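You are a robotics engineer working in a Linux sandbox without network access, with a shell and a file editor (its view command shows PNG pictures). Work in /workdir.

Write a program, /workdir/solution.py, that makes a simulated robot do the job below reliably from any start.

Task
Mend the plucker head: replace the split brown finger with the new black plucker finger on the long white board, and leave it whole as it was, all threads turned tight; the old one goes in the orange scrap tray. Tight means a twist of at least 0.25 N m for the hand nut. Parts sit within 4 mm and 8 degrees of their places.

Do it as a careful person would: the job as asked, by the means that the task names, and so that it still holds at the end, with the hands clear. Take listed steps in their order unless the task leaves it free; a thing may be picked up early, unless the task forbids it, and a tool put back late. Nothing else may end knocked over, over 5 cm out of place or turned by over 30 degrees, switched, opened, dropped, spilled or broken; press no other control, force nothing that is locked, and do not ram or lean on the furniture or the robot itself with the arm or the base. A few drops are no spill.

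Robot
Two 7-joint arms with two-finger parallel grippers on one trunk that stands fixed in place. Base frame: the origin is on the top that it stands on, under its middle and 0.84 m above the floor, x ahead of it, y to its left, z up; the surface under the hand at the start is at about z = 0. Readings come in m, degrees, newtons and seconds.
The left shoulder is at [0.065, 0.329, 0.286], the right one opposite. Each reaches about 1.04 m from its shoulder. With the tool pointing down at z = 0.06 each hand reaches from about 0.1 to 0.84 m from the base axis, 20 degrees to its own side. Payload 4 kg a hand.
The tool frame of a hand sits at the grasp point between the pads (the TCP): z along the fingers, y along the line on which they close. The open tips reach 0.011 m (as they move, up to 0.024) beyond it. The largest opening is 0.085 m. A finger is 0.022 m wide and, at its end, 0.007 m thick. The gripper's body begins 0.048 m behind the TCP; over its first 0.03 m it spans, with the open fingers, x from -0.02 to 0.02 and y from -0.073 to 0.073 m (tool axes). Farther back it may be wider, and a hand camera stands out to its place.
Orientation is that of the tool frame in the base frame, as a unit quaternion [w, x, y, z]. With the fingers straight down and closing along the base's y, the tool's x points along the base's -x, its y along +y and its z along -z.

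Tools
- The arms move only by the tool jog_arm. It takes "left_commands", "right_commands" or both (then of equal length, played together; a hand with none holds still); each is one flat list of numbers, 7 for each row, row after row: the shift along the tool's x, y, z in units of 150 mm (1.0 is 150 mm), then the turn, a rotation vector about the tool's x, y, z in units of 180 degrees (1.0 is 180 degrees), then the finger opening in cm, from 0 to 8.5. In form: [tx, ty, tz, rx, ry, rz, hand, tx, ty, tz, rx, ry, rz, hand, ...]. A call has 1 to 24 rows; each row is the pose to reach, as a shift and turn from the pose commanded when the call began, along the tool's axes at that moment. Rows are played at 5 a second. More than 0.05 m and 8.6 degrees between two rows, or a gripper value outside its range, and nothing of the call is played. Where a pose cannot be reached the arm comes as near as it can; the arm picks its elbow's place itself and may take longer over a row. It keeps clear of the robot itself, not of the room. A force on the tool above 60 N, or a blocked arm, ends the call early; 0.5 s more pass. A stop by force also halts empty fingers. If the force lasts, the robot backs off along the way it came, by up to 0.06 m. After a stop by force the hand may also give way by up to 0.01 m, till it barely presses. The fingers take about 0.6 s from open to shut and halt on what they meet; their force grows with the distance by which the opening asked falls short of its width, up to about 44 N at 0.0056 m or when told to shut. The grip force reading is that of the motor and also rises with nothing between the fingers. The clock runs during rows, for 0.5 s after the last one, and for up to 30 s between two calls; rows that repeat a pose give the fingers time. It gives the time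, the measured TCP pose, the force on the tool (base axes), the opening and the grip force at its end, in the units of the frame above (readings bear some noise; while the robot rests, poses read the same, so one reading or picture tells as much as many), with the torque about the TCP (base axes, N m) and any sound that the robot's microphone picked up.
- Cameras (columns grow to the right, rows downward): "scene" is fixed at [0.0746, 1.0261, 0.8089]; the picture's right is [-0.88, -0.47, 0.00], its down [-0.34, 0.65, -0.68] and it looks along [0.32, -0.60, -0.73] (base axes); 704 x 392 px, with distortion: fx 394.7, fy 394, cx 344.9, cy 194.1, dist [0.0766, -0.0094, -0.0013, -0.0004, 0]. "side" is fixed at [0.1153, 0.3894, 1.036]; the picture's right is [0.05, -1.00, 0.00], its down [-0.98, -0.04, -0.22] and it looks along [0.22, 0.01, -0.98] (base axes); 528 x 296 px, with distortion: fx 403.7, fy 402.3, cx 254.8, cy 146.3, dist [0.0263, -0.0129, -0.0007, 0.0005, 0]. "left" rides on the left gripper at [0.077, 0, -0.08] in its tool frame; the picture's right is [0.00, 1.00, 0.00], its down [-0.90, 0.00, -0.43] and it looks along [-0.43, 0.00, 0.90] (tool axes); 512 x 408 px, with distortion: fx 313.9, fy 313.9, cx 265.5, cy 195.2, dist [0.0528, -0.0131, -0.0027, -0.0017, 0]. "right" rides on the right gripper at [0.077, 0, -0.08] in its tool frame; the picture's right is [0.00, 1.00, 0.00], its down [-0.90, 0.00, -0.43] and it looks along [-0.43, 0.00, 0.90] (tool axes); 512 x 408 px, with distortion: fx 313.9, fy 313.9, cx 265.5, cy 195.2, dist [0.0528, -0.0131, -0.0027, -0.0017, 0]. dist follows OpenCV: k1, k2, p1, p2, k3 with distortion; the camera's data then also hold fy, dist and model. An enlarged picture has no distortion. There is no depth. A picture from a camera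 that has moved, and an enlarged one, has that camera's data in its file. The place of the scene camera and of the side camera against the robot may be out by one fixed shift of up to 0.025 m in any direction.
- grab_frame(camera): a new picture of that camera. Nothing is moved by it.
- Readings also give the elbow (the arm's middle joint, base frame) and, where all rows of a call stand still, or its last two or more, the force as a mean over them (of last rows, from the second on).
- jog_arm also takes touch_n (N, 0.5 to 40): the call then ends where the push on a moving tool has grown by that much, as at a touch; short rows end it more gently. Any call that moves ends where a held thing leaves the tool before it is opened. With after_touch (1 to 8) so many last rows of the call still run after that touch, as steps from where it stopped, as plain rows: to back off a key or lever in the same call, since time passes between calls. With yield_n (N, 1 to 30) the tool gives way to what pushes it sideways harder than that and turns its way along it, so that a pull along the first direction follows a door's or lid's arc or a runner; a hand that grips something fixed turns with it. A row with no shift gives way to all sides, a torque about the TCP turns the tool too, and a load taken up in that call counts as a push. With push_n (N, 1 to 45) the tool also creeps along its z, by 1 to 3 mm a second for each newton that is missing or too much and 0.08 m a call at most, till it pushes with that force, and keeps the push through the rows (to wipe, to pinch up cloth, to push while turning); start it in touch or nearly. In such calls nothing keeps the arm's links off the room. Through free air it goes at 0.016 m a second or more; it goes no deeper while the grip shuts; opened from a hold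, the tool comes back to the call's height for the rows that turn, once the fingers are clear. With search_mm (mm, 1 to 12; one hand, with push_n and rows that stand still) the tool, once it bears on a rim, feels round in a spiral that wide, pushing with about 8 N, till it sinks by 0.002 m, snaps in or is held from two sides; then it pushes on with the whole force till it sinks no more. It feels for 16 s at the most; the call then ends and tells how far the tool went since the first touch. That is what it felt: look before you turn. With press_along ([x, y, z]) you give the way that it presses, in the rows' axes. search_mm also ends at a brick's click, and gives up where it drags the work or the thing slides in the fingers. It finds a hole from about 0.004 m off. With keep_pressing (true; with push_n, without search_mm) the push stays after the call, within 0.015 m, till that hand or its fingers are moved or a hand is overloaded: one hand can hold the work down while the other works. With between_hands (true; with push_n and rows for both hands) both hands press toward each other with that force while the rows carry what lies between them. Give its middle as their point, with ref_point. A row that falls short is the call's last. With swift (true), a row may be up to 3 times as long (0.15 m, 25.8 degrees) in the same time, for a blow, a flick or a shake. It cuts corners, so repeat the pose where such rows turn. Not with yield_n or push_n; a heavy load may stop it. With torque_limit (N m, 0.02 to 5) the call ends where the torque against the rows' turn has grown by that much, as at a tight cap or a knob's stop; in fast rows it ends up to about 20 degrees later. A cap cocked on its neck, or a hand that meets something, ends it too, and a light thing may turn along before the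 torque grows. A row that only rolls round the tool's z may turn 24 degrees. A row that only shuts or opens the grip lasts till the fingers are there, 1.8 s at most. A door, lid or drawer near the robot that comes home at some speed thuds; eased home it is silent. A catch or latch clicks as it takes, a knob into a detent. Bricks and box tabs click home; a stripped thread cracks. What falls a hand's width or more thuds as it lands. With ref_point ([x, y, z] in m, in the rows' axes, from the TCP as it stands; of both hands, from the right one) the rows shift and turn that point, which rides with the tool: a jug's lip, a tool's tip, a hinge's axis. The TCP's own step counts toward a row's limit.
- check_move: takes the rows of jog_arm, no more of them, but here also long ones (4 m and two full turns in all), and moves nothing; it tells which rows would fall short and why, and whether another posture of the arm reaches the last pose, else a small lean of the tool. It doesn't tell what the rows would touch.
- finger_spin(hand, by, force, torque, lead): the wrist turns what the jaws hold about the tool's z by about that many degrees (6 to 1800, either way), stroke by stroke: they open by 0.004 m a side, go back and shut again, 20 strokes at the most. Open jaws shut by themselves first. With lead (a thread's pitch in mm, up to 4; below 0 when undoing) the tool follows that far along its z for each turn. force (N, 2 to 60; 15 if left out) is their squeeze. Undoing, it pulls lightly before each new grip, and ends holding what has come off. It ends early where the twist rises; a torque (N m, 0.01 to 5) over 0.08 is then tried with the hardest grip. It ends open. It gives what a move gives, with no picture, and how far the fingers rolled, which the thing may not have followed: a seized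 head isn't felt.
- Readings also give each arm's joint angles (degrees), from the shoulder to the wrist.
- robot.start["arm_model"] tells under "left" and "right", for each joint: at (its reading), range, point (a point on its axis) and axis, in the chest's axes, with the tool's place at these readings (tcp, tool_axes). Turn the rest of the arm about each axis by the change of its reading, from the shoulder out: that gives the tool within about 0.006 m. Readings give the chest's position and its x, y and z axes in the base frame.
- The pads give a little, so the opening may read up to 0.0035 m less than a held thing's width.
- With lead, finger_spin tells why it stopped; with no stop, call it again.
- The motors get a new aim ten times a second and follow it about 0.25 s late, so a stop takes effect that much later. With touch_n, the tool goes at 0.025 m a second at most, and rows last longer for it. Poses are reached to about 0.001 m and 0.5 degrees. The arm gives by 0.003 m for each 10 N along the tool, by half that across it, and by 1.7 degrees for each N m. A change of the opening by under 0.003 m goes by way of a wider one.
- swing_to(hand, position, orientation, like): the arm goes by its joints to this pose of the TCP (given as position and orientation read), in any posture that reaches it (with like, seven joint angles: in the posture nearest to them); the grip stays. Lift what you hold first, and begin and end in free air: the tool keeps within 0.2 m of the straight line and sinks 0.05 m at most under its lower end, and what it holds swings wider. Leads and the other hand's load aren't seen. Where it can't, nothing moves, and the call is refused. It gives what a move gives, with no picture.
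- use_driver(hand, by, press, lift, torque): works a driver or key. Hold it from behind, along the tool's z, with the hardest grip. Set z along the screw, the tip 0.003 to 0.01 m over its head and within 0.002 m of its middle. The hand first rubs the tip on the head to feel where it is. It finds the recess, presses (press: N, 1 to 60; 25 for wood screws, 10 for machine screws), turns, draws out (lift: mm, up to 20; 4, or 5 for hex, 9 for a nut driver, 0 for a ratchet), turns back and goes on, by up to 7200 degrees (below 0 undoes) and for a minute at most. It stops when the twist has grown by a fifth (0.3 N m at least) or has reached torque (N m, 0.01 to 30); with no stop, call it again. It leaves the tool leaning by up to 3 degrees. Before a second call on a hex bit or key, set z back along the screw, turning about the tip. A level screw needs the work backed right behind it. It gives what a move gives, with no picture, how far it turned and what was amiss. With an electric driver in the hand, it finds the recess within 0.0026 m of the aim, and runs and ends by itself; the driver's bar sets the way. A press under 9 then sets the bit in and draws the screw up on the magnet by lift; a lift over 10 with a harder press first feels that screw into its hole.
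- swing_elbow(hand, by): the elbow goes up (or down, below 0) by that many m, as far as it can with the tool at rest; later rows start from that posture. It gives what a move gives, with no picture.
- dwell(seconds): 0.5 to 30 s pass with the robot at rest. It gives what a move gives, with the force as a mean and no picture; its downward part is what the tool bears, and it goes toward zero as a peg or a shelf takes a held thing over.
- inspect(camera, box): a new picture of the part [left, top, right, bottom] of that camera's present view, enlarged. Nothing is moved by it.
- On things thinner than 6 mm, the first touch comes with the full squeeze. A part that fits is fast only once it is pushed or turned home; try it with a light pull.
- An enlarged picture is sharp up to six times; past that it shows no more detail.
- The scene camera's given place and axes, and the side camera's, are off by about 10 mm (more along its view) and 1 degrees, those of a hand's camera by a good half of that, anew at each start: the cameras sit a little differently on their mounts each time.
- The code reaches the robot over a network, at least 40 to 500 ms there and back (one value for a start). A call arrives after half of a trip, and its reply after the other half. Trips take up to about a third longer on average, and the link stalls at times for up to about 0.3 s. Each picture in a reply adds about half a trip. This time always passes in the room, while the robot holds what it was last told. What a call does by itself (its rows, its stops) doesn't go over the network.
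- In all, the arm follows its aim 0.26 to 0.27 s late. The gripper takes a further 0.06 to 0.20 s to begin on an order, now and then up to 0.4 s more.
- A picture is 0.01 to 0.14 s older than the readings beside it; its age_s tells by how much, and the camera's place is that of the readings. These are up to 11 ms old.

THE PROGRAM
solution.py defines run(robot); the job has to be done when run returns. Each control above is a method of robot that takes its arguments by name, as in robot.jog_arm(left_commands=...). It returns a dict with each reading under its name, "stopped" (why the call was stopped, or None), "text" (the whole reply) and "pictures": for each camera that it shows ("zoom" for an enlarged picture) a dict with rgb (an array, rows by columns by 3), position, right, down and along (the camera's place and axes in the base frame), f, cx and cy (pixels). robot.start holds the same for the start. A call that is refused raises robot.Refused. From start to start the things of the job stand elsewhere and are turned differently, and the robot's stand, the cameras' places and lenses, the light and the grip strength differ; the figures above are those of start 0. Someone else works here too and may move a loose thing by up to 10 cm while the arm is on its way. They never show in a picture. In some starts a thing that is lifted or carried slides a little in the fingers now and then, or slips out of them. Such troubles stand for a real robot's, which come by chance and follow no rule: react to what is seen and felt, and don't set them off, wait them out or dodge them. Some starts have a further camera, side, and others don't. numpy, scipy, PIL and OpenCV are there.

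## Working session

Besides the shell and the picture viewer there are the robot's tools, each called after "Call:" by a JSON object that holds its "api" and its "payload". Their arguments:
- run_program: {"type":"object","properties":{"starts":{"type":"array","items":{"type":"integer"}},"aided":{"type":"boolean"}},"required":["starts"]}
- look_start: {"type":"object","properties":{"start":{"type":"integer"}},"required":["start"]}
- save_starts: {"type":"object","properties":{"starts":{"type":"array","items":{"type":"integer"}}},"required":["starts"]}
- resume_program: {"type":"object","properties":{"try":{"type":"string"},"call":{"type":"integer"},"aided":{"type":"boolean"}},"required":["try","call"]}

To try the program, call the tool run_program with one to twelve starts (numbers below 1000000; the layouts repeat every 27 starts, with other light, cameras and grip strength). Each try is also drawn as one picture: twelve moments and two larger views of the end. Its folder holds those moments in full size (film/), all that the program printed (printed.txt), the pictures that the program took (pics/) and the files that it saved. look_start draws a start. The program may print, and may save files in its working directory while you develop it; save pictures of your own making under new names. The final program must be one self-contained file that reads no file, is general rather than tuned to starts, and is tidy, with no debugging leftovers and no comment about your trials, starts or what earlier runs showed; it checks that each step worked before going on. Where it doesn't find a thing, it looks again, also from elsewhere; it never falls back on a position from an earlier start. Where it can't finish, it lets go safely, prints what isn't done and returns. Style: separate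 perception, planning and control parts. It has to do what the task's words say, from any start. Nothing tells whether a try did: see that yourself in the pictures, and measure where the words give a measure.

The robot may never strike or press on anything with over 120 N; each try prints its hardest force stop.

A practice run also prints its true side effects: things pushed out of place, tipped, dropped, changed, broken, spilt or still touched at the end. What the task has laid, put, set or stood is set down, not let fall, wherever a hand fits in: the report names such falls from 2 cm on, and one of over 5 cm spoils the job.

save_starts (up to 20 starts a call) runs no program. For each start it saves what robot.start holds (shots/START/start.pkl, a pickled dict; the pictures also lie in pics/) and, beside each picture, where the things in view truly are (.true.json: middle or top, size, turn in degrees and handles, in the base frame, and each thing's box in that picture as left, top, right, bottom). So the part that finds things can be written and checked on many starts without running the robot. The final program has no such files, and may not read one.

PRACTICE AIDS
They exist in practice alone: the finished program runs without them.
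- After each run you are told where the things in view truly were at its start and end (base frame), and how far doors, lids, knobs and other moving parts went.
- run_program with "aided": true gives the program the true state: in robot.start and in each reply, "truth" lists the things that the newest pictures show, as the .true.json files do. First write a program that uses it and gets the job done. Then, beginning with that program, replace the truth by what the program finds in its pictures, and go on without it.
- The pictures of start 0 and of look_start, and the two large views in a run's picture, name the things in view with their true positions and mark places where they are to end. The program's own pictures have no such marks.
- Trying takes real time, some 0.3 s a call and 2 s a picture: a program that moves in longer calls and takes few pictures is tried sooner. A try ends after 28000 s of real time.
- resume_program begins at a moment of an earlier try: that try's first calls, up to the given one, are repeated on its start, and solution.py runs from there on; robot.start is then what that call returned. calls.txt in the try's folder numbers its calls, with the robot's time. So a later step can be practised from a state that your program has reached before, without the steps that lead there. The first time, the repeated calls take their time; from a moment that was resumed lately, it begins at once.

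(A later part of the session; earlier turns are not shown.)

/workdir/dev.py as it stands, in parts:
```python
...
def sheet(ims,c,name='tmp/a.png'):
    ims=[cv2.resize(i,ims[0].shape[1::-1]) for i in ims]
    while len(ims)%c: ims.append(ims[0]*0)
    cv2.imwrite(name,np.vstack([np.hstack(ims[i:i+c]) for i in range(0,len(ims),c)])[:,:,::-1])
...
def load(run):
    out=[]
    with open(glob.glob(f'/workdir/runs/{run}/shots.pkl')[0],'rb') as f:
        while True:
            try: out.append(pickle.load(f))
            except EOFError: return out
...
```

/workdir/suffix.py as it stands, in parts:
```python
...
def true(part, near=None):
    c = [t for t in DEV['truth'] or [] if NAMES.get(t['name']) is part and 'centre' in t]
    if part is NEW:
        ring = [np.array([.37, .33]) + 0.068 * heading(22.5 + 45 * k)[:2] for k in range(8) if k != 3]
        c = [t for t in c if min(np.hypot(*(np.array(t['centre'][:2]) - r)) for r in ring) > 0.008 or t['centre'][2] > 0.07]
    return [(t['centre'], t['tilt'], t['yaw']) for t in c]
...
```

```bash
cd /workdir; cp -r src old/src_017; ls runs/017_start27; grep -n -B14 -A6 "SETBACK the hand nut slipped" runs/017_start27/log.txt | cut -c1-260 | head -60
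```

```text
calls.txt
film
film.png
log.txt
pics
printed.txt
shots.pkl
solution.py
53-   #35 jog_arm 1  t 69.2 [370.  330.  113.7  -0.1  -0.1   7.7] w 0.0416 F [0.0, 0.0, 0.6] J [ 32  22  41 129 -24  37  19] 
54-  > unscrew 0.1137
55-   #36 jog_arm 5 {'touch_n': 7} t 70.8 [370.  330.  113.7  -0.1  -0.1   7.8] w 0.0416 F [0.0, 0.6, -0.4] J [ 32  22  41 129 -24  37  19] stopped in row 4 (left hand): the force on the tool changed by as much as was asked; the c
56-   #37 finger_spin  {'by': -1800} t 132.5 [370.  329.5 117.2   0.4  -0.  237.1] w 0.0607 F [-0.2, -0.8, 0.2] J [  56   46   89  129  -54   63 -174] 
57-   #38 jog_arm 1  t 134.4 [370.  329.5 117.3   0.4  -0.  237.1] w 0.0412 F [-0.5, 0.6, 0.2] J [  56   46   89  129  -54   63 -174] 
58-   #39 jog_arm 5 {'touch_n': 7} t 136.0 [370.  329.5 117.3   0.4  -0.  237.1] w 0.0412 F [-0.6, 0.5, -0.4] J [  56   50   92  129  -56   67 -171] stopped in row 4 (left hand): the force on the tool changed by as much as was asked; the c
59-   #40 finger_spin  {'by': -1800, 'torque': 0.3} t 209.1 [370.  329.9 120.4  -0.    0.3 247. ] w 0.0607 F [0.7, 0.5, -0.6] J [  56   57   99  128  -58   77 -175] 
60-   #41 jog_arm 1  t 211.1 [370.  329.9 120.5  -0.    0.3 247. ] w 0.0413 F [-0.5, 0.1, -0.5] J [  56   57   99  128  -58   77 -175] 
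61-   #42 jog_arm 5 {'touch_n': 7} t 212.7 [370.  329.9 120.5  -0.    0.3 247.2] w 0.0413 F [-0.2, -0.6, -0.7] J [  56   57   99  128  -58   77 -175] stopped in row 4 (left hand): the force on the tool changed by as much as was asked; the c
62-   #43 finger_spin  {'by': -1800, 'torque': 0.3} t 282.2 [370.2 328.8 128.1  -0.2  -0.3 246.7] w 0.0404 F [0.0, 0.1, -0.3] J [  56   56  101  128  -58   77 -175] it has come off its thread and is still held
63-   #44 jog_arm 1  t 283.2 [370.1 328.8 128.1  -0.2  -0.3 246.7] w 0.0404 F [-0.9, 0.2, 0.4] J [  56   56  101  128  -58   77 -175] 
64-   #45 jog_arm 5 {'touch_n': 7} t 285.0 [369.9 329.  134.   -0.2  -0.3 246.7] w 0.0404 F [-0.6, 0.5, 0.0] J [  57   57  102  128  -57   78 -176] 
65-  > lift 0.0180
66-   #46 jog_arm 5 {'touch_n': 10} t 287.4 [370.8 328.7 152.   -0.2  -0.4 246.9] w 0.0005 F [-0.1, 0.3, 0.8] J [  57   58  106  126  -55   83 -175] stopped in row 5 (left hand): the held thing left the tool; the commanded pose is now the 
67:   SETBACK the hand nut slipped out of the jaws
68:  SETBACK the hand nut slipped out of the jaws
69- > recover
70-  #47 jog_arm 1  t 288.8 [370.9 328.7 152.   -0.3  -0.4 246.9] w 0.0122 F [1.0, -0.3, 0.5] J [  57   58  106  126  -55   83 -175] 
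71-  > get_ready
72-   #48 jog_arm 3  t 290.2 [311.4 329.  218.4  -0.2  -0.7 246.7] w 0.0122 F [0.9, -0.1, -0.3] J [  61   58  128  128  -43   96 -167] 
73-   #49 swing_to   t 299.6 [366.1 328.5 262.8   0.1 -22.   -0.1] w 0.0122 F [-0.3, -0.1, 0.5] J [  1 -12   1 130   1  40  -1] 
74- > take_stock
```

View /workdir/runs/017_start28/film.png

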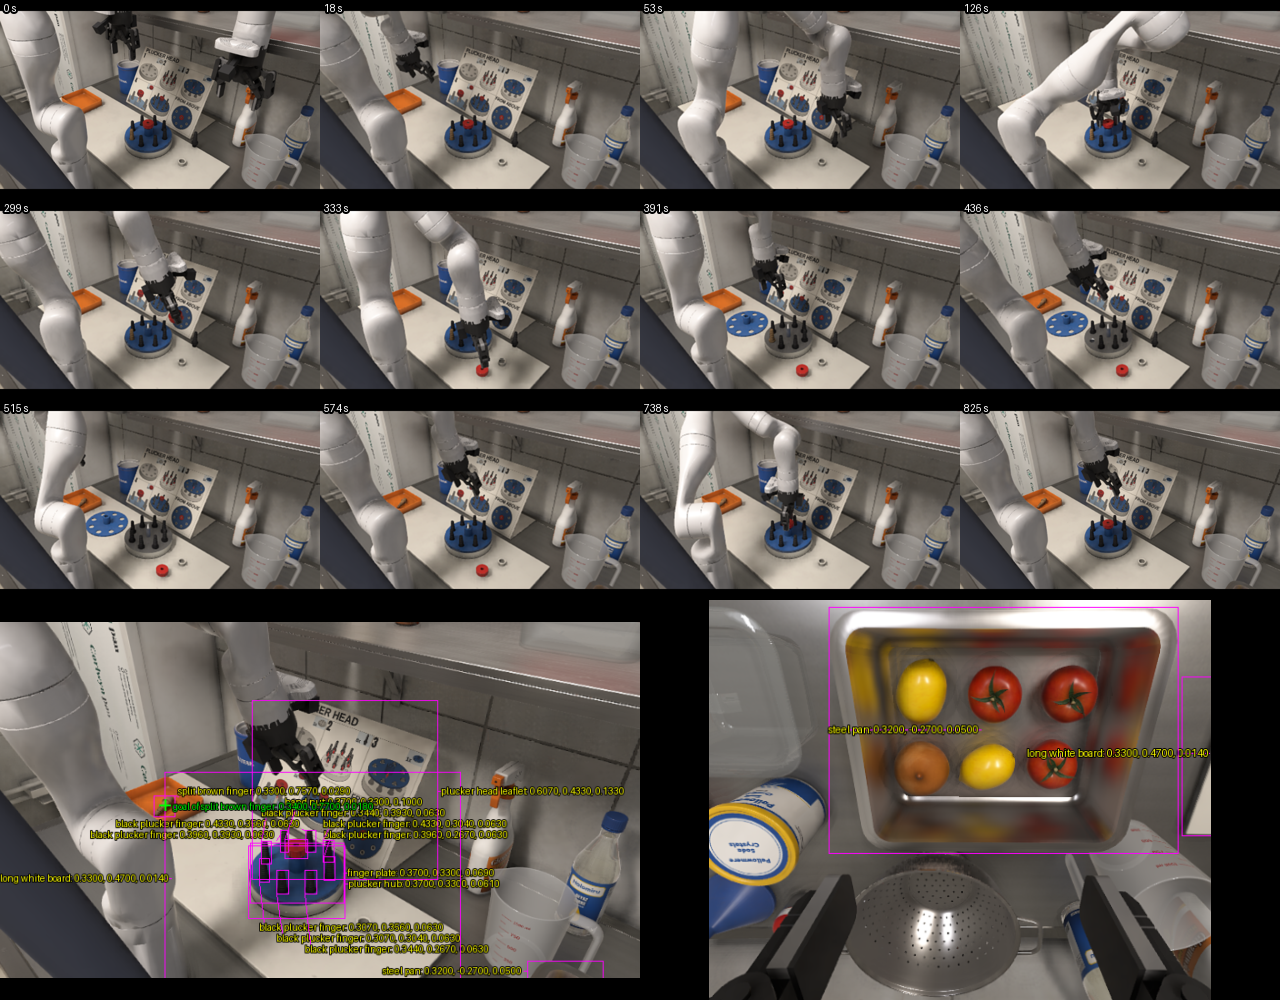

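```bash
cd /workdir; sed -n 74,150p runs/017_start27/log.txt | grep -v jog_arm | cut -c1-230 | head -60
```

```text
 > take_stock
  > look_over_bench
   > get_ready
   #52 LOOK 12
   #54 LOOK 13
   #56 LOOK 14
   #58 LOOK 15
  = find_tray [v12, v13, v14 ..4] -> <[340.5 770.1  14.3] t0.0>0 s90> (0.0s)
  > check_head
   > get_ready
    #59 swing_to   t 317.8 [366.  328.4 262.7  -0.1 -21.9   0.1] w 0.0849 F [-0.1, 0.4, -0.2] J [  0 -12   0 130   0  40   0] 
   #61 LOOK 16
   #63 LOOK 17
   = find_hub [v16, v17] <[370.1 330.   14.3] t0.0>0 s158> True -> <[370.7 330.4  14.3] t0.0>0 s157> (0.2s)
     TRUE [([0.37, 0.33, 0.061], 0, -90.0)]
   = odd_sockets [v16, v17] <[370.7 330.4  14.3] t0.0>0 s157> True -> [0] (0.0s)
   = find_part finger plate [v16, v17] <[370.7 330.4  69.3] t0.0>0 s157> -> [] (1.5s)
     TRUE [([0.37, 0.33, 0.069], 0, -90.0)] match []
  > locate finger plate [v12, v13, v14 ..4]
   #65 LOOK 18
   #67 LOOK 19
   = find_part finger plate [v18, v19] <[370.7 330.4  69.3] t0.0>0 s157> -> [] (1.0s)
     TRUE [([0.37, 0.33, 0.069], 0, -90.0)] match []
   = find_part finger plate [v12, v13, v14 ..4] -> [<[370.3 329.7  69.3] t0.0>0 s27>] (6.8s)
     TRUE [([0.37, 0.33, 0.069], 0, -90.0)] match [np.float64(0.88)]
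   #69 LOOK 20
   #71 LOOK 21
   = find_part finger plate [v20, v21] <[370.3 329.7  69.3] t0.0>0 s27> -> [] (0.5s)
     TRUE [([0.37, 0.33, 0.069], 0, -90.0)] match []
   > get_ready
    #72 swing_to   t 344.2 [365.8 328.9 262.6   0.1 -21.8   0. ] w 0.0849 F [0.2, -0.4, -0.6] J [  0 -12   0 130   0  40   0] 
   #74 LOOK 22
   #76 LOOK 23
   #78 LOOK 24
   #80 LOOK 25
   #82 LOOK 26
   = find_part finger plate [v22, v23, v24 ..5] -> [] (9.9s)
     TRUE [([0.37, 0.33, 0.069], 0, -90.0)] match []
   > look_over_bench
    > get_ready
     #84 swing_to   t 370.1 [366.3 328.7 262.6   0.1 -21.9   0. ] w 0.0849 F [0.6, -0.6, -1.1] J [  1 -12   1 130   1  40  -1] 
    #86 LOOK 27
    #88 LOOK 28
    #90 LOOK 29
    > get_ready 
     #91 swing_to   t 381.9 [180.9 610.9 262.5  20.4  -8.7  66.9] w 0.0849 F [-0.1, -0.4, 0.0] J [-66 -12   1 130   0  40   0] 
    #93 LOOK 30
    #95 LOOK 31
    #97 LOOK 32
    #99 LOOK 33
    #101 LOOK 34
   = find_part finger plate [v27, v28, v29 ..8] -> [<[370.5 330.1  68.1] t0.0>0 s11>] (22.8s)
```

```bash
cd /workdir; head -32 runs/017_start49/log.txt | cut -c1-200; cat dev.py; cat show.py
```

```text
 #1 jog_arm 10  t 2.7 [ 301.2 -299.7  360.5    0.2    0.  -180. ] w 0.0851 F [0.0, 0.0, -0.9] J [ 24 -10  14 106   2  84 169] 
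 > take_stock
  > find_head
   > look_over_bench False
    > get_ready
     #2 jog_arm 1  t 3.6 [310.2 475.6 371.1   0.   -0.1 180. ] w 0.0851 F [-1.1, 0.0, 0.0] J [ -27   -3    3   98    0   85 -150] 
     #3 swing_to   t 12.1 [366.2 328.6 263.2  -0.2 -22.    0.1] w 0.0851 F [-0.6, 0.1, 0.0] J [  1 -12   1 130   0  40   0] 
    #4 jog_arm 6  t 14.0 [315.3 134.1 254.8  -5.5 -23.3 -13.6] w 0.0851 F [-1.0, -0.7, -0.6] J [  6  -8 -38 128  12  39 -39] 
    #5 LOOK 0
    #6 jog_arm 6  t 16.3 [314.6 331.  254.6  -0.4 -24.2  -0.5] w 0.0851 F [-0.4, 0.5, -0.2] J [  5 -22   4 138   2  39  -2] 
    #7 LOOK 1
    #8 jog_arm 6  t 18.5 [316.4 525.6 257.7   5.6 -23.3  12.8] w 0.0851 F [-0.1, 0.2, 0.0] J [  6 -14  47 130  -2  38  30] 
    #9 LOOK 2
    #10 jog_arm 6  t 21.3 [318.8 725.4 255.3   8.7 -22.1  21.1] w 0.0851 F [0.0, 0.7, 0.0] J [-19  23  67 107 -50  61  85] 
    #11 LOOK 3
   = find_whole_head [v0, v1, v2 ..4] 0.0140 -> [379.5 323.3  14. ] (0.1s)
   #12 jog_arm 16  t 25.9 [366.4 285.  219.6  11.9   1.6 -81.9] w 0.0851 F [0.1, 0.5, -0.3] J [ 50  11  37 115   5  60  66] 
   #13 LOOK 4
   #14 jog_arm 7  t 28.4 [353.1 344.4 222.2 -10.2 -11.3 -42.2] w 0.0851 F [-0.1, 0.1, 0.2] J [ 36  -4  51 129 -13  46  65] 
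   #15 LOOK 5
   #16 jog_arm 7  t 30.9 [372.9 322.5 226.    0.2   0.1  -2.1] w 0.0851 F [0.5, 0.6, -0.5] J [ 46   8  50 117  -7  58  10] 
   #17 LOOK 6
   #18 jog_arm 7  t 33.4 [354.5 302.9 221.6   9.1 -11.8  38. ] w 0.0851 F [-0.9, -0.4, 0.3] J [ 59  -3  40 129  20  47 -70] 
   #19 LOOK 7
   #20 jog_arm 7  t 35.9 [345.  362.  219.4 -11.6   2.8  78.3] w 0.0851 F [-1.0, 0.5, -0.7] J [ 32  11  58 119 -20  65 -42] 
   #21 LOOK 8
   = calibrate [v0, v1, v2 ..9] [379.5 323.3  14. ] -> [370.  330.2  14.3] (4.5s)
   = find_hub [v4, v5, v6 ..5] <[370.  330.2  14.3] t0.0>0 s0> -> <[369.8 330.1  14.3] t0.0>0 s23> (6.4s)
     TRUE [([0.37, 0.33, 0.061], 0, -90.0)]
   = odd_sockets [v4, v5, v6 ..5] <[369.8 330.1  14.3] t0.0>0 s23> -> [3] (0.3s)
  = find_tray [v0, v1, v2 ..4] -> None (0.0s)
  > look_over_bench
import pickle,glob,sys,time
for f in sorted(glob.glob('/workdir/src/[a-e]_*.py')): exec(compile(open(f).read(),f,'exec'))
np.set_printoptions(suppress=True,precision=2,linewidth=200)
def mkcam(d):
    return Camera(d['pic'],Pose(d['p'],d['R']))
def mkview(cam,d):
    return View(cam,d['pic']['rgb'],Pose(d['p'],d['R']),d.get('w',0.085))
def draw(v,items,scale=1):
    im=np.clip(v.image*200,0,255).astype(np.uint8); im=cv2.resize(im,None,fx=scale,fy=scale,interpolation=cv2.INTER_CUBIC)
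    for pieces,col in items:
        for pc in pieces: cv2.polylines(im,[np.round(((v.outline(pc)+0.5)*scale-0.5)*8).astype(np.int32)],True,col,1,cv2.LINE_AA,3)
    return im
def pcs(shape,pose): return [pose.apply(p) for p in list(shape.pieces)+list(shape.holes)]
def classimg(v):
    im=np.full((*v.camera.size,3),170,np.uint8)
    for k,c in dict(bare=(255,255,255),finger=(0,150,0),black=(0,0,0),blue=(0,0,255),red=(255,0,0),brown=(120,80,0),orange=(255,160,0)).items(): im[v.classes[k]]=c
    im[v.classes['brown']&v.classes['black']]=(200,0,200)
    im[~v.open]=im[~v.open]//2+np.array([0,100,100],np.uint8)
    return im
def sheet(ims,c,name='tmp/a.png'):
    ims=[cv2.resize(i,ims[0].shape[1::-1]) for i in ims]
    while len(ims)%c: ims.append(ims[0]*0)
    cv2.imwrite(name,np.vstack([np.hstack(ims[i:i+c]) for i in range(0,len(ims),c)])[:,:,::-1])
NAMES={'split brown finger':OLD,'black plucker finger':NEW,'hand nut':NUT,'finger plate':PLATE,'plucker hub':HUB}
def truth_of(tr,part):
    c=[t for t in tr if NAMES.get(t['name']) is part]
    if part is NEW:
        hub=np.array([0.37,0.33]); ring=[hub+0.068*heading(22.5+45*k)[:2] for k in range(8) if k!=3]
        c=[t for t in c if min(np.hypot(*(np.array(t['centre'][:2])-r)) for r in ring)>0.012]
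    return c[0] if c else None
BYNAME={p.name:p for p in (OLD,NEW,NUT,PLATE)}
def load(run):
    out=[]
    with open(glob.glob(f'/workdir/runs/{run}/shots.pkl')[0],'rb') as f:
        while True:
            try: out.append(pickle.load(f))
            except EOFError: return out
def views_of(S,idx,mount_from=None):
    cam=mkcam(S[0]); cam.mount=Pose(*S[max(idx) if mount_from is None else mount_from]['mount'])
    return [mkview(cam,S[i]) for i in idx]
def bench_of(d):
    pp=lambda x: x and Pose(*x)
    return Bench(hub=pp(d['hub']),tray=pp(d['tray']),parts={BYNAME[k]:pp(v) for k,v in d['parts'].items()})
exec(open('dev.py').read())
# show.py run i,j,k [run i,j ...] ; flags: -c classes
args=[a for a in sys.argv[1:] if a[0]!='-']; ims=[]
for run,idx in zip(args[::2],args[1::2]):
    S=load(run)
    for i in map(int,idx.split(',')):
        v=views_of(S,[i])[0]; b=bench_of(S[i]); it=[(pcs(s,p),(0,255,0)) for s,p in b.things()] if '-n' not in sys.argv else []
        if S[i]['load'] and '-n' not in sys.argv: it.append((pcs(BYNAME[S[i]['load']],v.tool@Pose(*S[i]['grip'])),(255,255,0)))
        im=draw(v,it); cv2.putText(im,f'{run} {i}',(4,14),0,0.45,(255,0,255),1); ims.append(im)
        if '-c' in sys.argv: ims.append(classimg(v))
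sheet(ims,min(4,len(ims)) if len(ims)!=6 and len(ims)!=9 else 3)
```

```bash
cd /workdir; sed -n 32,60p runs/017_start49/log.txt | cut -c1-200; python3 show.py -c 017_start27 16,17 017_start49 2,3
```

```text
  > look_over_bench
   > get_ready
    #22 jog_arm 2  t 41.0 [295.6 361.9 218.8 -11.8   2.5  78. ] w 0.0851 F [-0.2, -0.1, -0.9] J [ 35   1  58 126 -12  62 -49] 
    #23 swing_to   t 44.5 [366.  328.7 262.6  -0.1 -22.1  -0.1] w 0.0851 F [0.6, 0.2, 0.0] J [  1 -12   1 130   0  40   0] 
   #24 jog_arm 9  t 47.2 [443.2  56.4 264.   -5.2 -23.2 -12.9] w 0.0851 F [0.1, 0.8, 0.6] J [ 22  13 -25 107  27  44 -50] 
   #25 LOOK 9
   #26 jog_arm 7  t 49.6 [445.  295.7 266.2  -1.2 -24.   -2.1] w 0.0851 F [0.3, 0.4, 0.2] J [ -5  -1 -10 121   2  36  -4] 
   #27 LOOK 10
   #28 jog_arm 7  t 52.6 [389.3 522.1 248.2   6.6 -35.3  10.4] w 0.0851 F [-0.2, 0.5, -0.8] J [  3  -5  47 135 -42  24  70] 
   #29 LOOK 11
   #30 jog_arm 7  t 55.3 [395.  761.5 248.5  11.9 -34.2  18.8] w 0.0851 F [-0.4, -0.1, -0.3] J [-28  28  55 106 -68  57  97] 
   #31 LOOK 12
   #32 jog_arm 6  t 57.7 [194.2 765.9 266.3  10.7 -21.5  27.3] w 0.0851 F [0.0, -0.1, -0.3] J [-38  22  67 105 -48  68  95] 
   #33 LOOK 13
   #34 jog_arm 7  t 60.4 [188.7 524.2 264.6   8.8 -22.2  20.4] w 0.0851 F [0.9, 0.7, -1.1] J [-31 -26  33 135  -2  49  44] 
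   #35 LOOK 14
   #36 jog_arm 7  t 64.5 [182.4 350.1 266.3   0.4 -23.6   1.3] w 0.0851 F [-0.3, 0.6, -0.2] J [  7 -49   6 141   6  64  -6] 
   SETBACK the arm fell short
  SETBACK the arm fell short
 > recover
  #37 jog_arm 1  t 65.4 [182.7 350.  266.5   0.1 -23.7   1.2] w 0.0851 F [-0.4, 0.4, 0.1] J [  7 -49   6 141   6  64  -6] 
  > get_ready
   #38 swing_to   t 68.0 [366.3 328.5 262.8  -0.  -21.9  -0.1] w 0.0851 F [-0.7, -0.6, 0.3] J [  0 -12   0 130   0  40   0] 
 > take_stock
  > look_over_bench
   > get_ready
   #39 jog_arm 6  t 70.0 [323.9 126.9 266.9  -5.5 -23.4 -13.4] w 0.0851 F [-0.8, -0.5, -0.1] J [  7  -8 -38 125  12  41 -39] 
   #40 LOOK 15
   #41 jog_arm 6  t 72.3 [322.9 324.8 264.5  -0.3 -24.   -0.2] w 0.0851 F [0.5, 0.6, -0.2] J [  4 -21   2 136   2  41  -3] 
```

View /workdir/tmp/a.png

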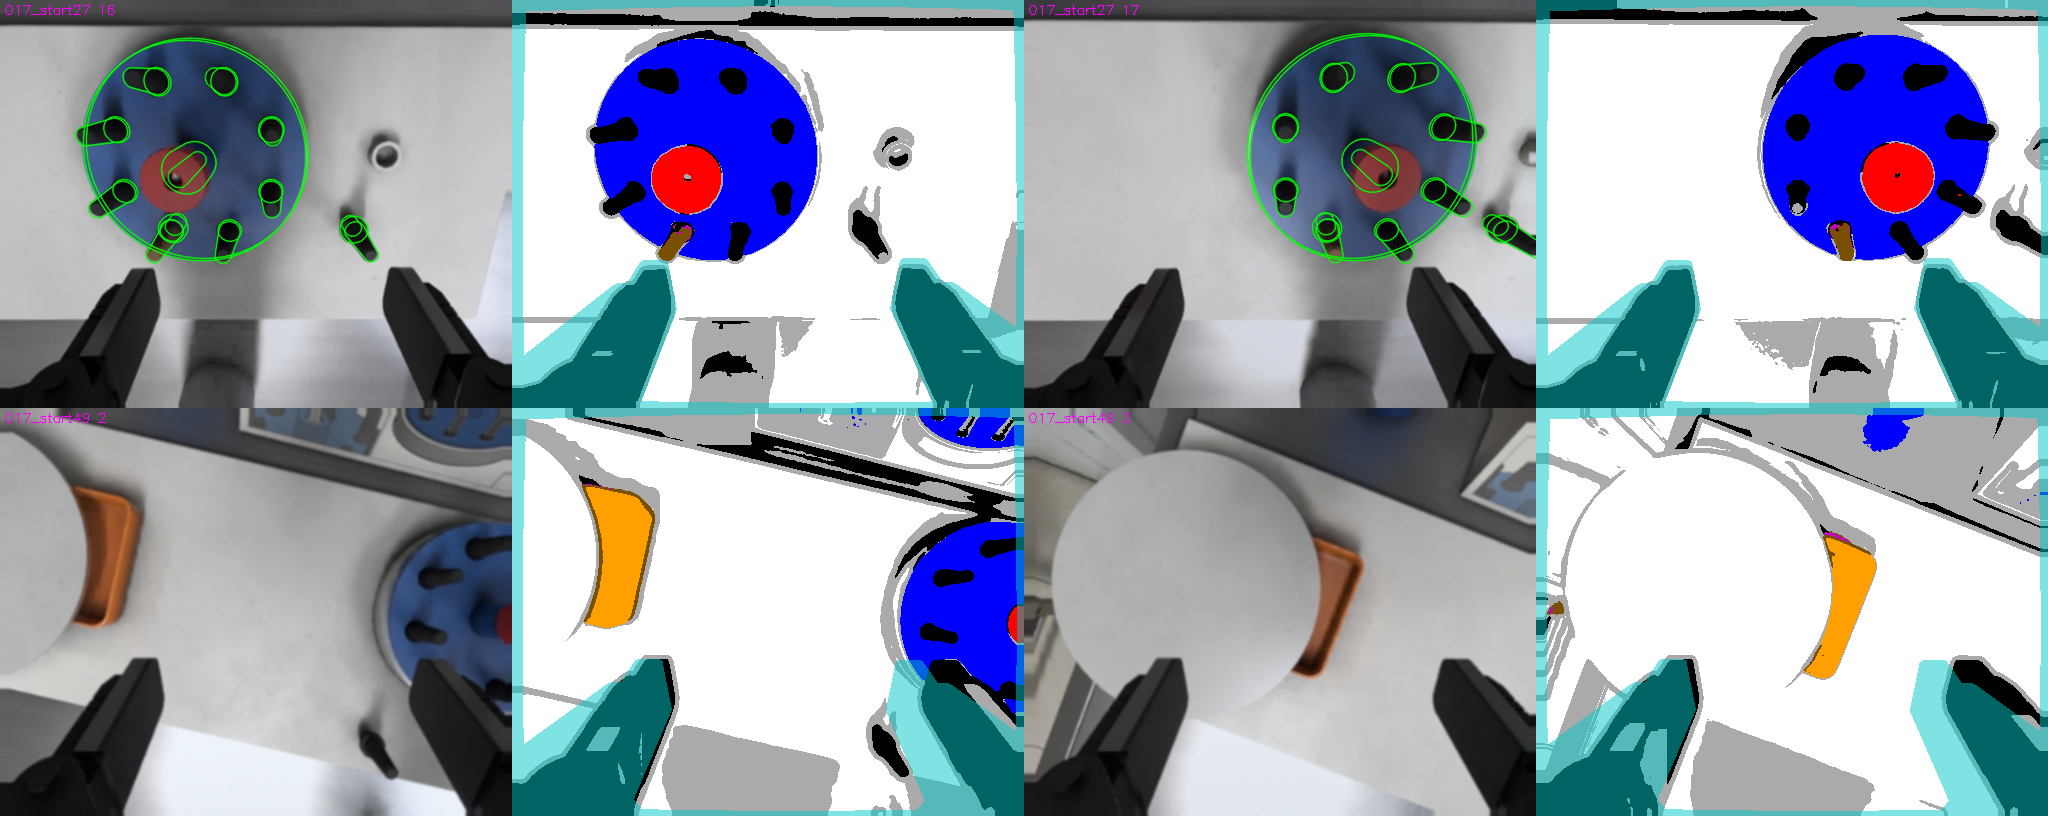

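Call:
{"api": "look_start", "payload": {"start": 49}}

```text
t: 0.0
left_position: [0.3369, 0.4762, 0.3701]
left_orientation: [0.0, 0.0, 1.0, 0.0]
left_ft_force: [-0.7, -0.1, -0.4]
left_moment: [-0.02, 0.03, -0.01]
left_gripper_width: 0.0851
left_finger_force: 0.2
left_joint angles: [-26.1, -0.1, 2.0, 95.0, 0.0, 85.1, -151.9]
left_elbow: [0.054, 0.3368, 0.7085]
right_position: [0.3761, 0.006, 0.3608]
right_orientation: [0.0, 0.0, 1.0, 0.001]
right_ft_force: [-0.2, 1.0, 0.3]
right_moment: [0.05, 0.02, -0.03]
right_gripper_width: 0.0851
right_finger_force: 0.1
right_joint angles: [46.4, 20.5, -0.3, 71.3, 0.0, 88.2, 133.4]
right_elbow: [0.1658, -0.2283, 0.6804]
chest position: [-0.0, 0.0001, 0.2859]
chest axes: [[1.0, 0.0, 0.0], [0.0, 1.0, 0.0], [0.0, 0.0, 1.0]]
pictures: runs/018_start49/pics/000_scene.png, runs/018_start49/pics/000_right.png, runs/018_start49/pics/000_left.png, runs/018_start49/pics/000_side.png
```

View /workdir/runs/017_start49/film.png

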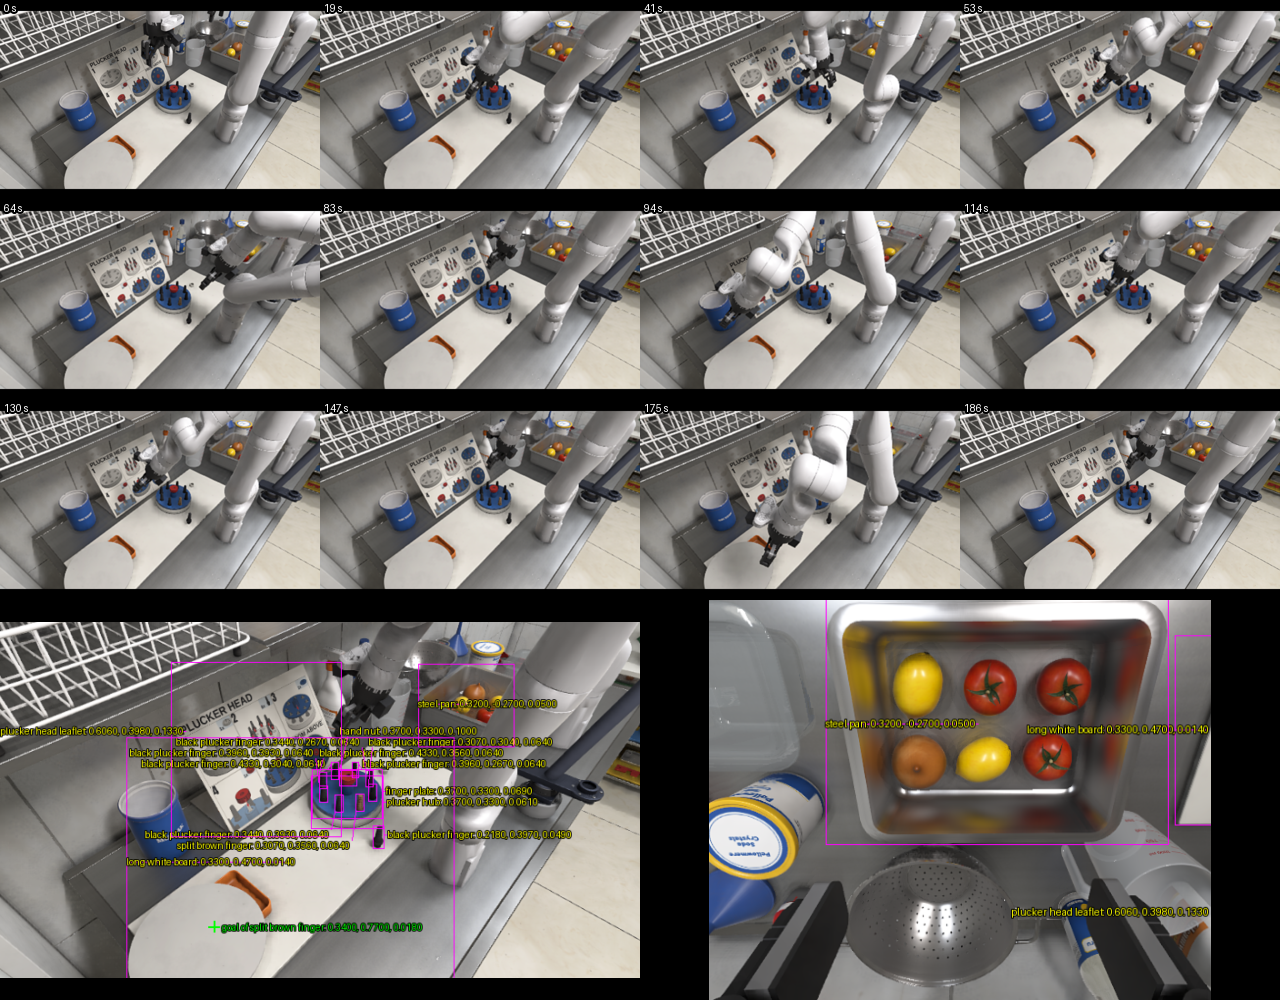

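```bash
cd /workdir; ls shots/22 shots/22/pics; python3 - <<'E'
import cv2,numpy as np,glob,json
ims=[]
for k in range(27):
    im=cv2.imread(f'shots/{k}/pics/000_scene.png'); im=cv2.resize(im,(500,278)); cv2.putText(im,str(k),(5,25),0,0.9,(255,0,255),2); ims.append(im)
ims.append(ims[0]*0)
cv2.imwrite('tmp/a.png',np.vstack([np.hstack(ims[i:i+4]) for i in range(0,28,4)]))
names={}
for k in range(27):
    s=set()
    for f in glob.glob(f'shots/{k}/pics/*.true.json'):
        j=json.load(open(f)); L=j if isinstance(j,list) else j.get('things',j)
        for t in L: s.add(t['name'])
    for n in s: names.setdefault(n,[]).append(k)
for n,v in names.items(): print(n,len(v),v if len(v)<8 else '')
E
```

```text
shots/22:
pics
start.pkl

shots/22/pics:
000_left.json
000_left.png
000_left.true.json
000_right.json
000_right.png
000_right.true.json
000_scene.json
000_scene.png
000_scene.true.json
000_side.json
000_side.png
000_side.true.json
spice jar 15 
finger plate 27 
measuring jug 25 
plucker scrap 27 
black plucker finger 27 
split brown finger 27 
spray bottle trigger 23 
hand nut 27 
plucker hub 4 [0, 6, 13, 22]
lid 13 
food box 12 
spray bottle 6 [6, 7, 8, 9, 21, 24]
tomato 3 [10, 15, 21]
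dish rack 1 [19]
long white board 2 [22, 26]
```

View /workdir/tmp/a.png

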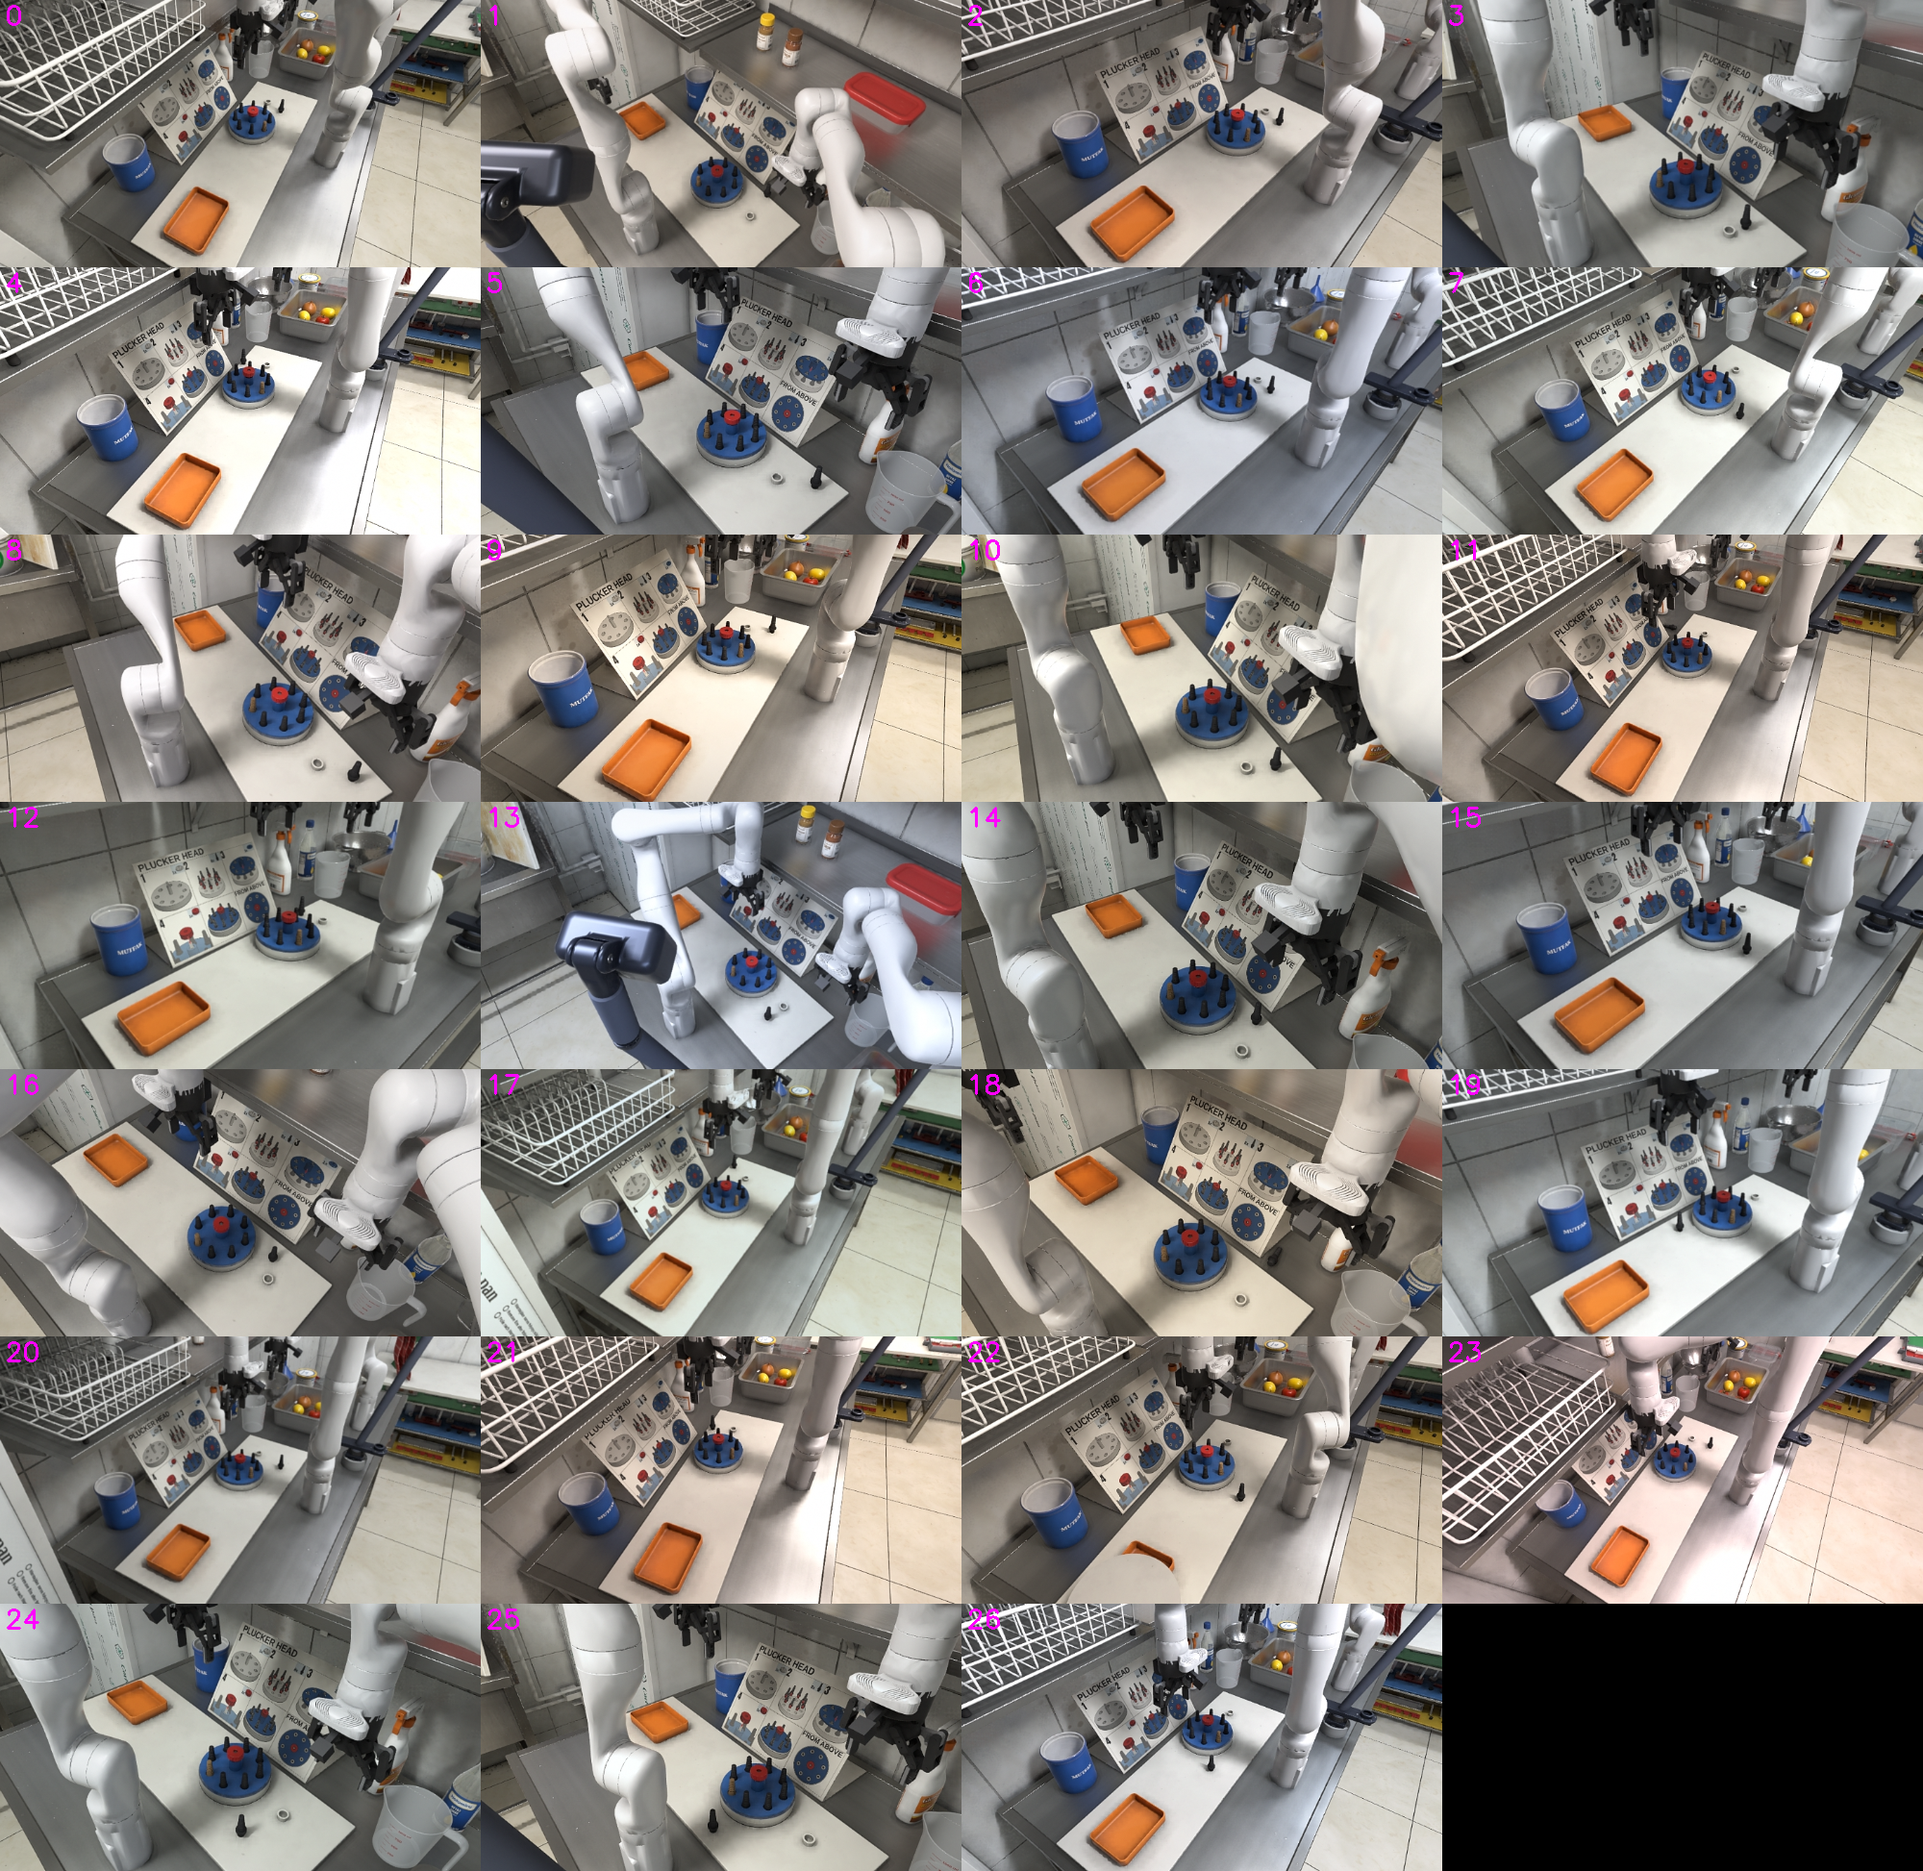

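```bash
cd /workdir; python3 - <<'E'
exec(open('dev.py').read())
S=load('017_start49')
ims=[S[i]['pic']['rgb'] for i in (2,3,11,12,13,14)]
ims.append(cv2.imread('shots/22/pics/000_side.png')[:,:,::-1]); ims.append(cv2.imread('shots/22/pics/000_scene.png')[:,:,::-1])
sheet(ims,4)
import json
print(open('shots/22/pics/000_scene.json').read()[:600])
for t in S[3]['truth']: print(t)
E
```

```text
{"position": [-0.0001, 1.0265, 0.7825], "right": [-0.8771, -0.4803, 0.0], "down": [-0.3287, 0.6003, -0.7291], "along": [0.3502, -0.6395, -0.6844], "f": 455.8, "cx": 344.9, "cy": 194.1, "fy": 455.1, "dist": [0.0766, -0.0094, -0.0013, -0.0004, 0], "model": "radial", "age_s": 0.086}
{'name': 'black plucker finger', 'centre': [0.396, 0.267, 0.064], 'size': [0.026, 0.026, 0.07], 'yaw': -90.0, 'tilt': 0, 'foot_top_z': [0.029, 0.099]}
{'name': 'black plucker finger', 'centre': [0.433, 0.304, 0.064], 'size': [0.026, 0.026, 0.07], 'yaw': -90.0, 'tilt': 0, 'foot_top_z': [0.029, 0.099]}
{'name': 'black plucker finger', 'centre': [0.433, 0.356, 0.064], 'size': [0.026, 0.026, 0.07], 'yaw': -90.0, 'tilt': 0, 'foot_top_z': [0.029, 0.099]}
{'name': 'black plucker finger', 'centre': [0.396, 0.393, 0.064], 'size': [0.026, 0.026, 0.07], 'yaw': -90.0, 'tilt': 0, 'foot_top_z': [0.029, 0.099]}
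{'name': 'black plucker finger', 'centre': [0.344, 0.393, 0.064], 'size': [0.026, 0.026, 0.07], 'yaw': -90.0, 'tilt': 0, 'foot_top_z': [0.029, 0.099]}
{'name': 'black plucker finger', 'centre': [0.218, 0.397, 0.049], 'size': [0.026, 0.026, 0.07], 'yaw': -52.0, 'tilt': 0, 'foot_top_z': [0.014, 0.084]}
{'name': 'black plucker finger', 'centre': [0.307, 0.304, 0.064], 'size': [0.026, 0.026, 0.07], 'yaw': -90.0, 'tilt': 0, 'foot_top_z': [0.029, 0.099]}
{'name': 'black plucker finger', 'centre': [0.344, 0.267, 0.064], 'size': [0.026, 0.026, 0.07], 'yaw': -90.0, 'tilt': 0, 'foot_top_z': [0.029, 0.099]}
{'name': 'finger plate', 'centre': [0.37, 0.33, 0.069], 'size': [0.184, 0.184, 0.04], 'yaw': -90.0, 'tilt': 0, 'foot_top_z': [0.049, 0.089]}
{'name': 'hand nut', 'centre': [0.37, 0.33, 0.1], 'size': [0.042, 0.04, 0.022], 'yaw': -90.0, 'tilt': 0, 'foot_top_z': [0.089, 0.111]}
{'name': 'split brown finger', 'centre': [0.307, 0.356, 0.064], 'size': [0.026, 0.026, 0.07], 'yaw': -90.0, 'tilt': 0, 'foot_top_z': [0.029, 0.099]}
{'name': 'plucker scrap', 'top': [0.34, 0.77, 0.018], 'size': [0.164, 0.124], 'yaw': -90.0}
{'name': 'pail lid', 'centre': [0.317, 0.836, 0.053], 'size': [0.25, 0.25, 0.008], 'yaw': 60.0, 'tilt': 180, 'foot_top_z': [0.049, 0.057]}
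{'name': 'orange scrap tray', 'centre': [0.34, 0.77, 0.032], 'size': [0.17, 0.13, 0.035], 'yaw': -90.0, 'tilt': 0, 'foot_top_z': [0.014, 0.049]}
{'name': 'steel pan', 'centre': [0.32, -0.27, 0.05], 'size': [0.325, 0.265, 0.1], 'yaw': -90.0, 'tilt': 0, 'foot_top_z': [0.0, 0.1]}
{'name': 'tomato', 'centre': [0.27, -0.27, 0.029], 'size': [0.067, 0.066, 0.051], 'yaw': 80.0, 'tilt': 0, 'foot_top_z': [0.004, 0.055]}
```

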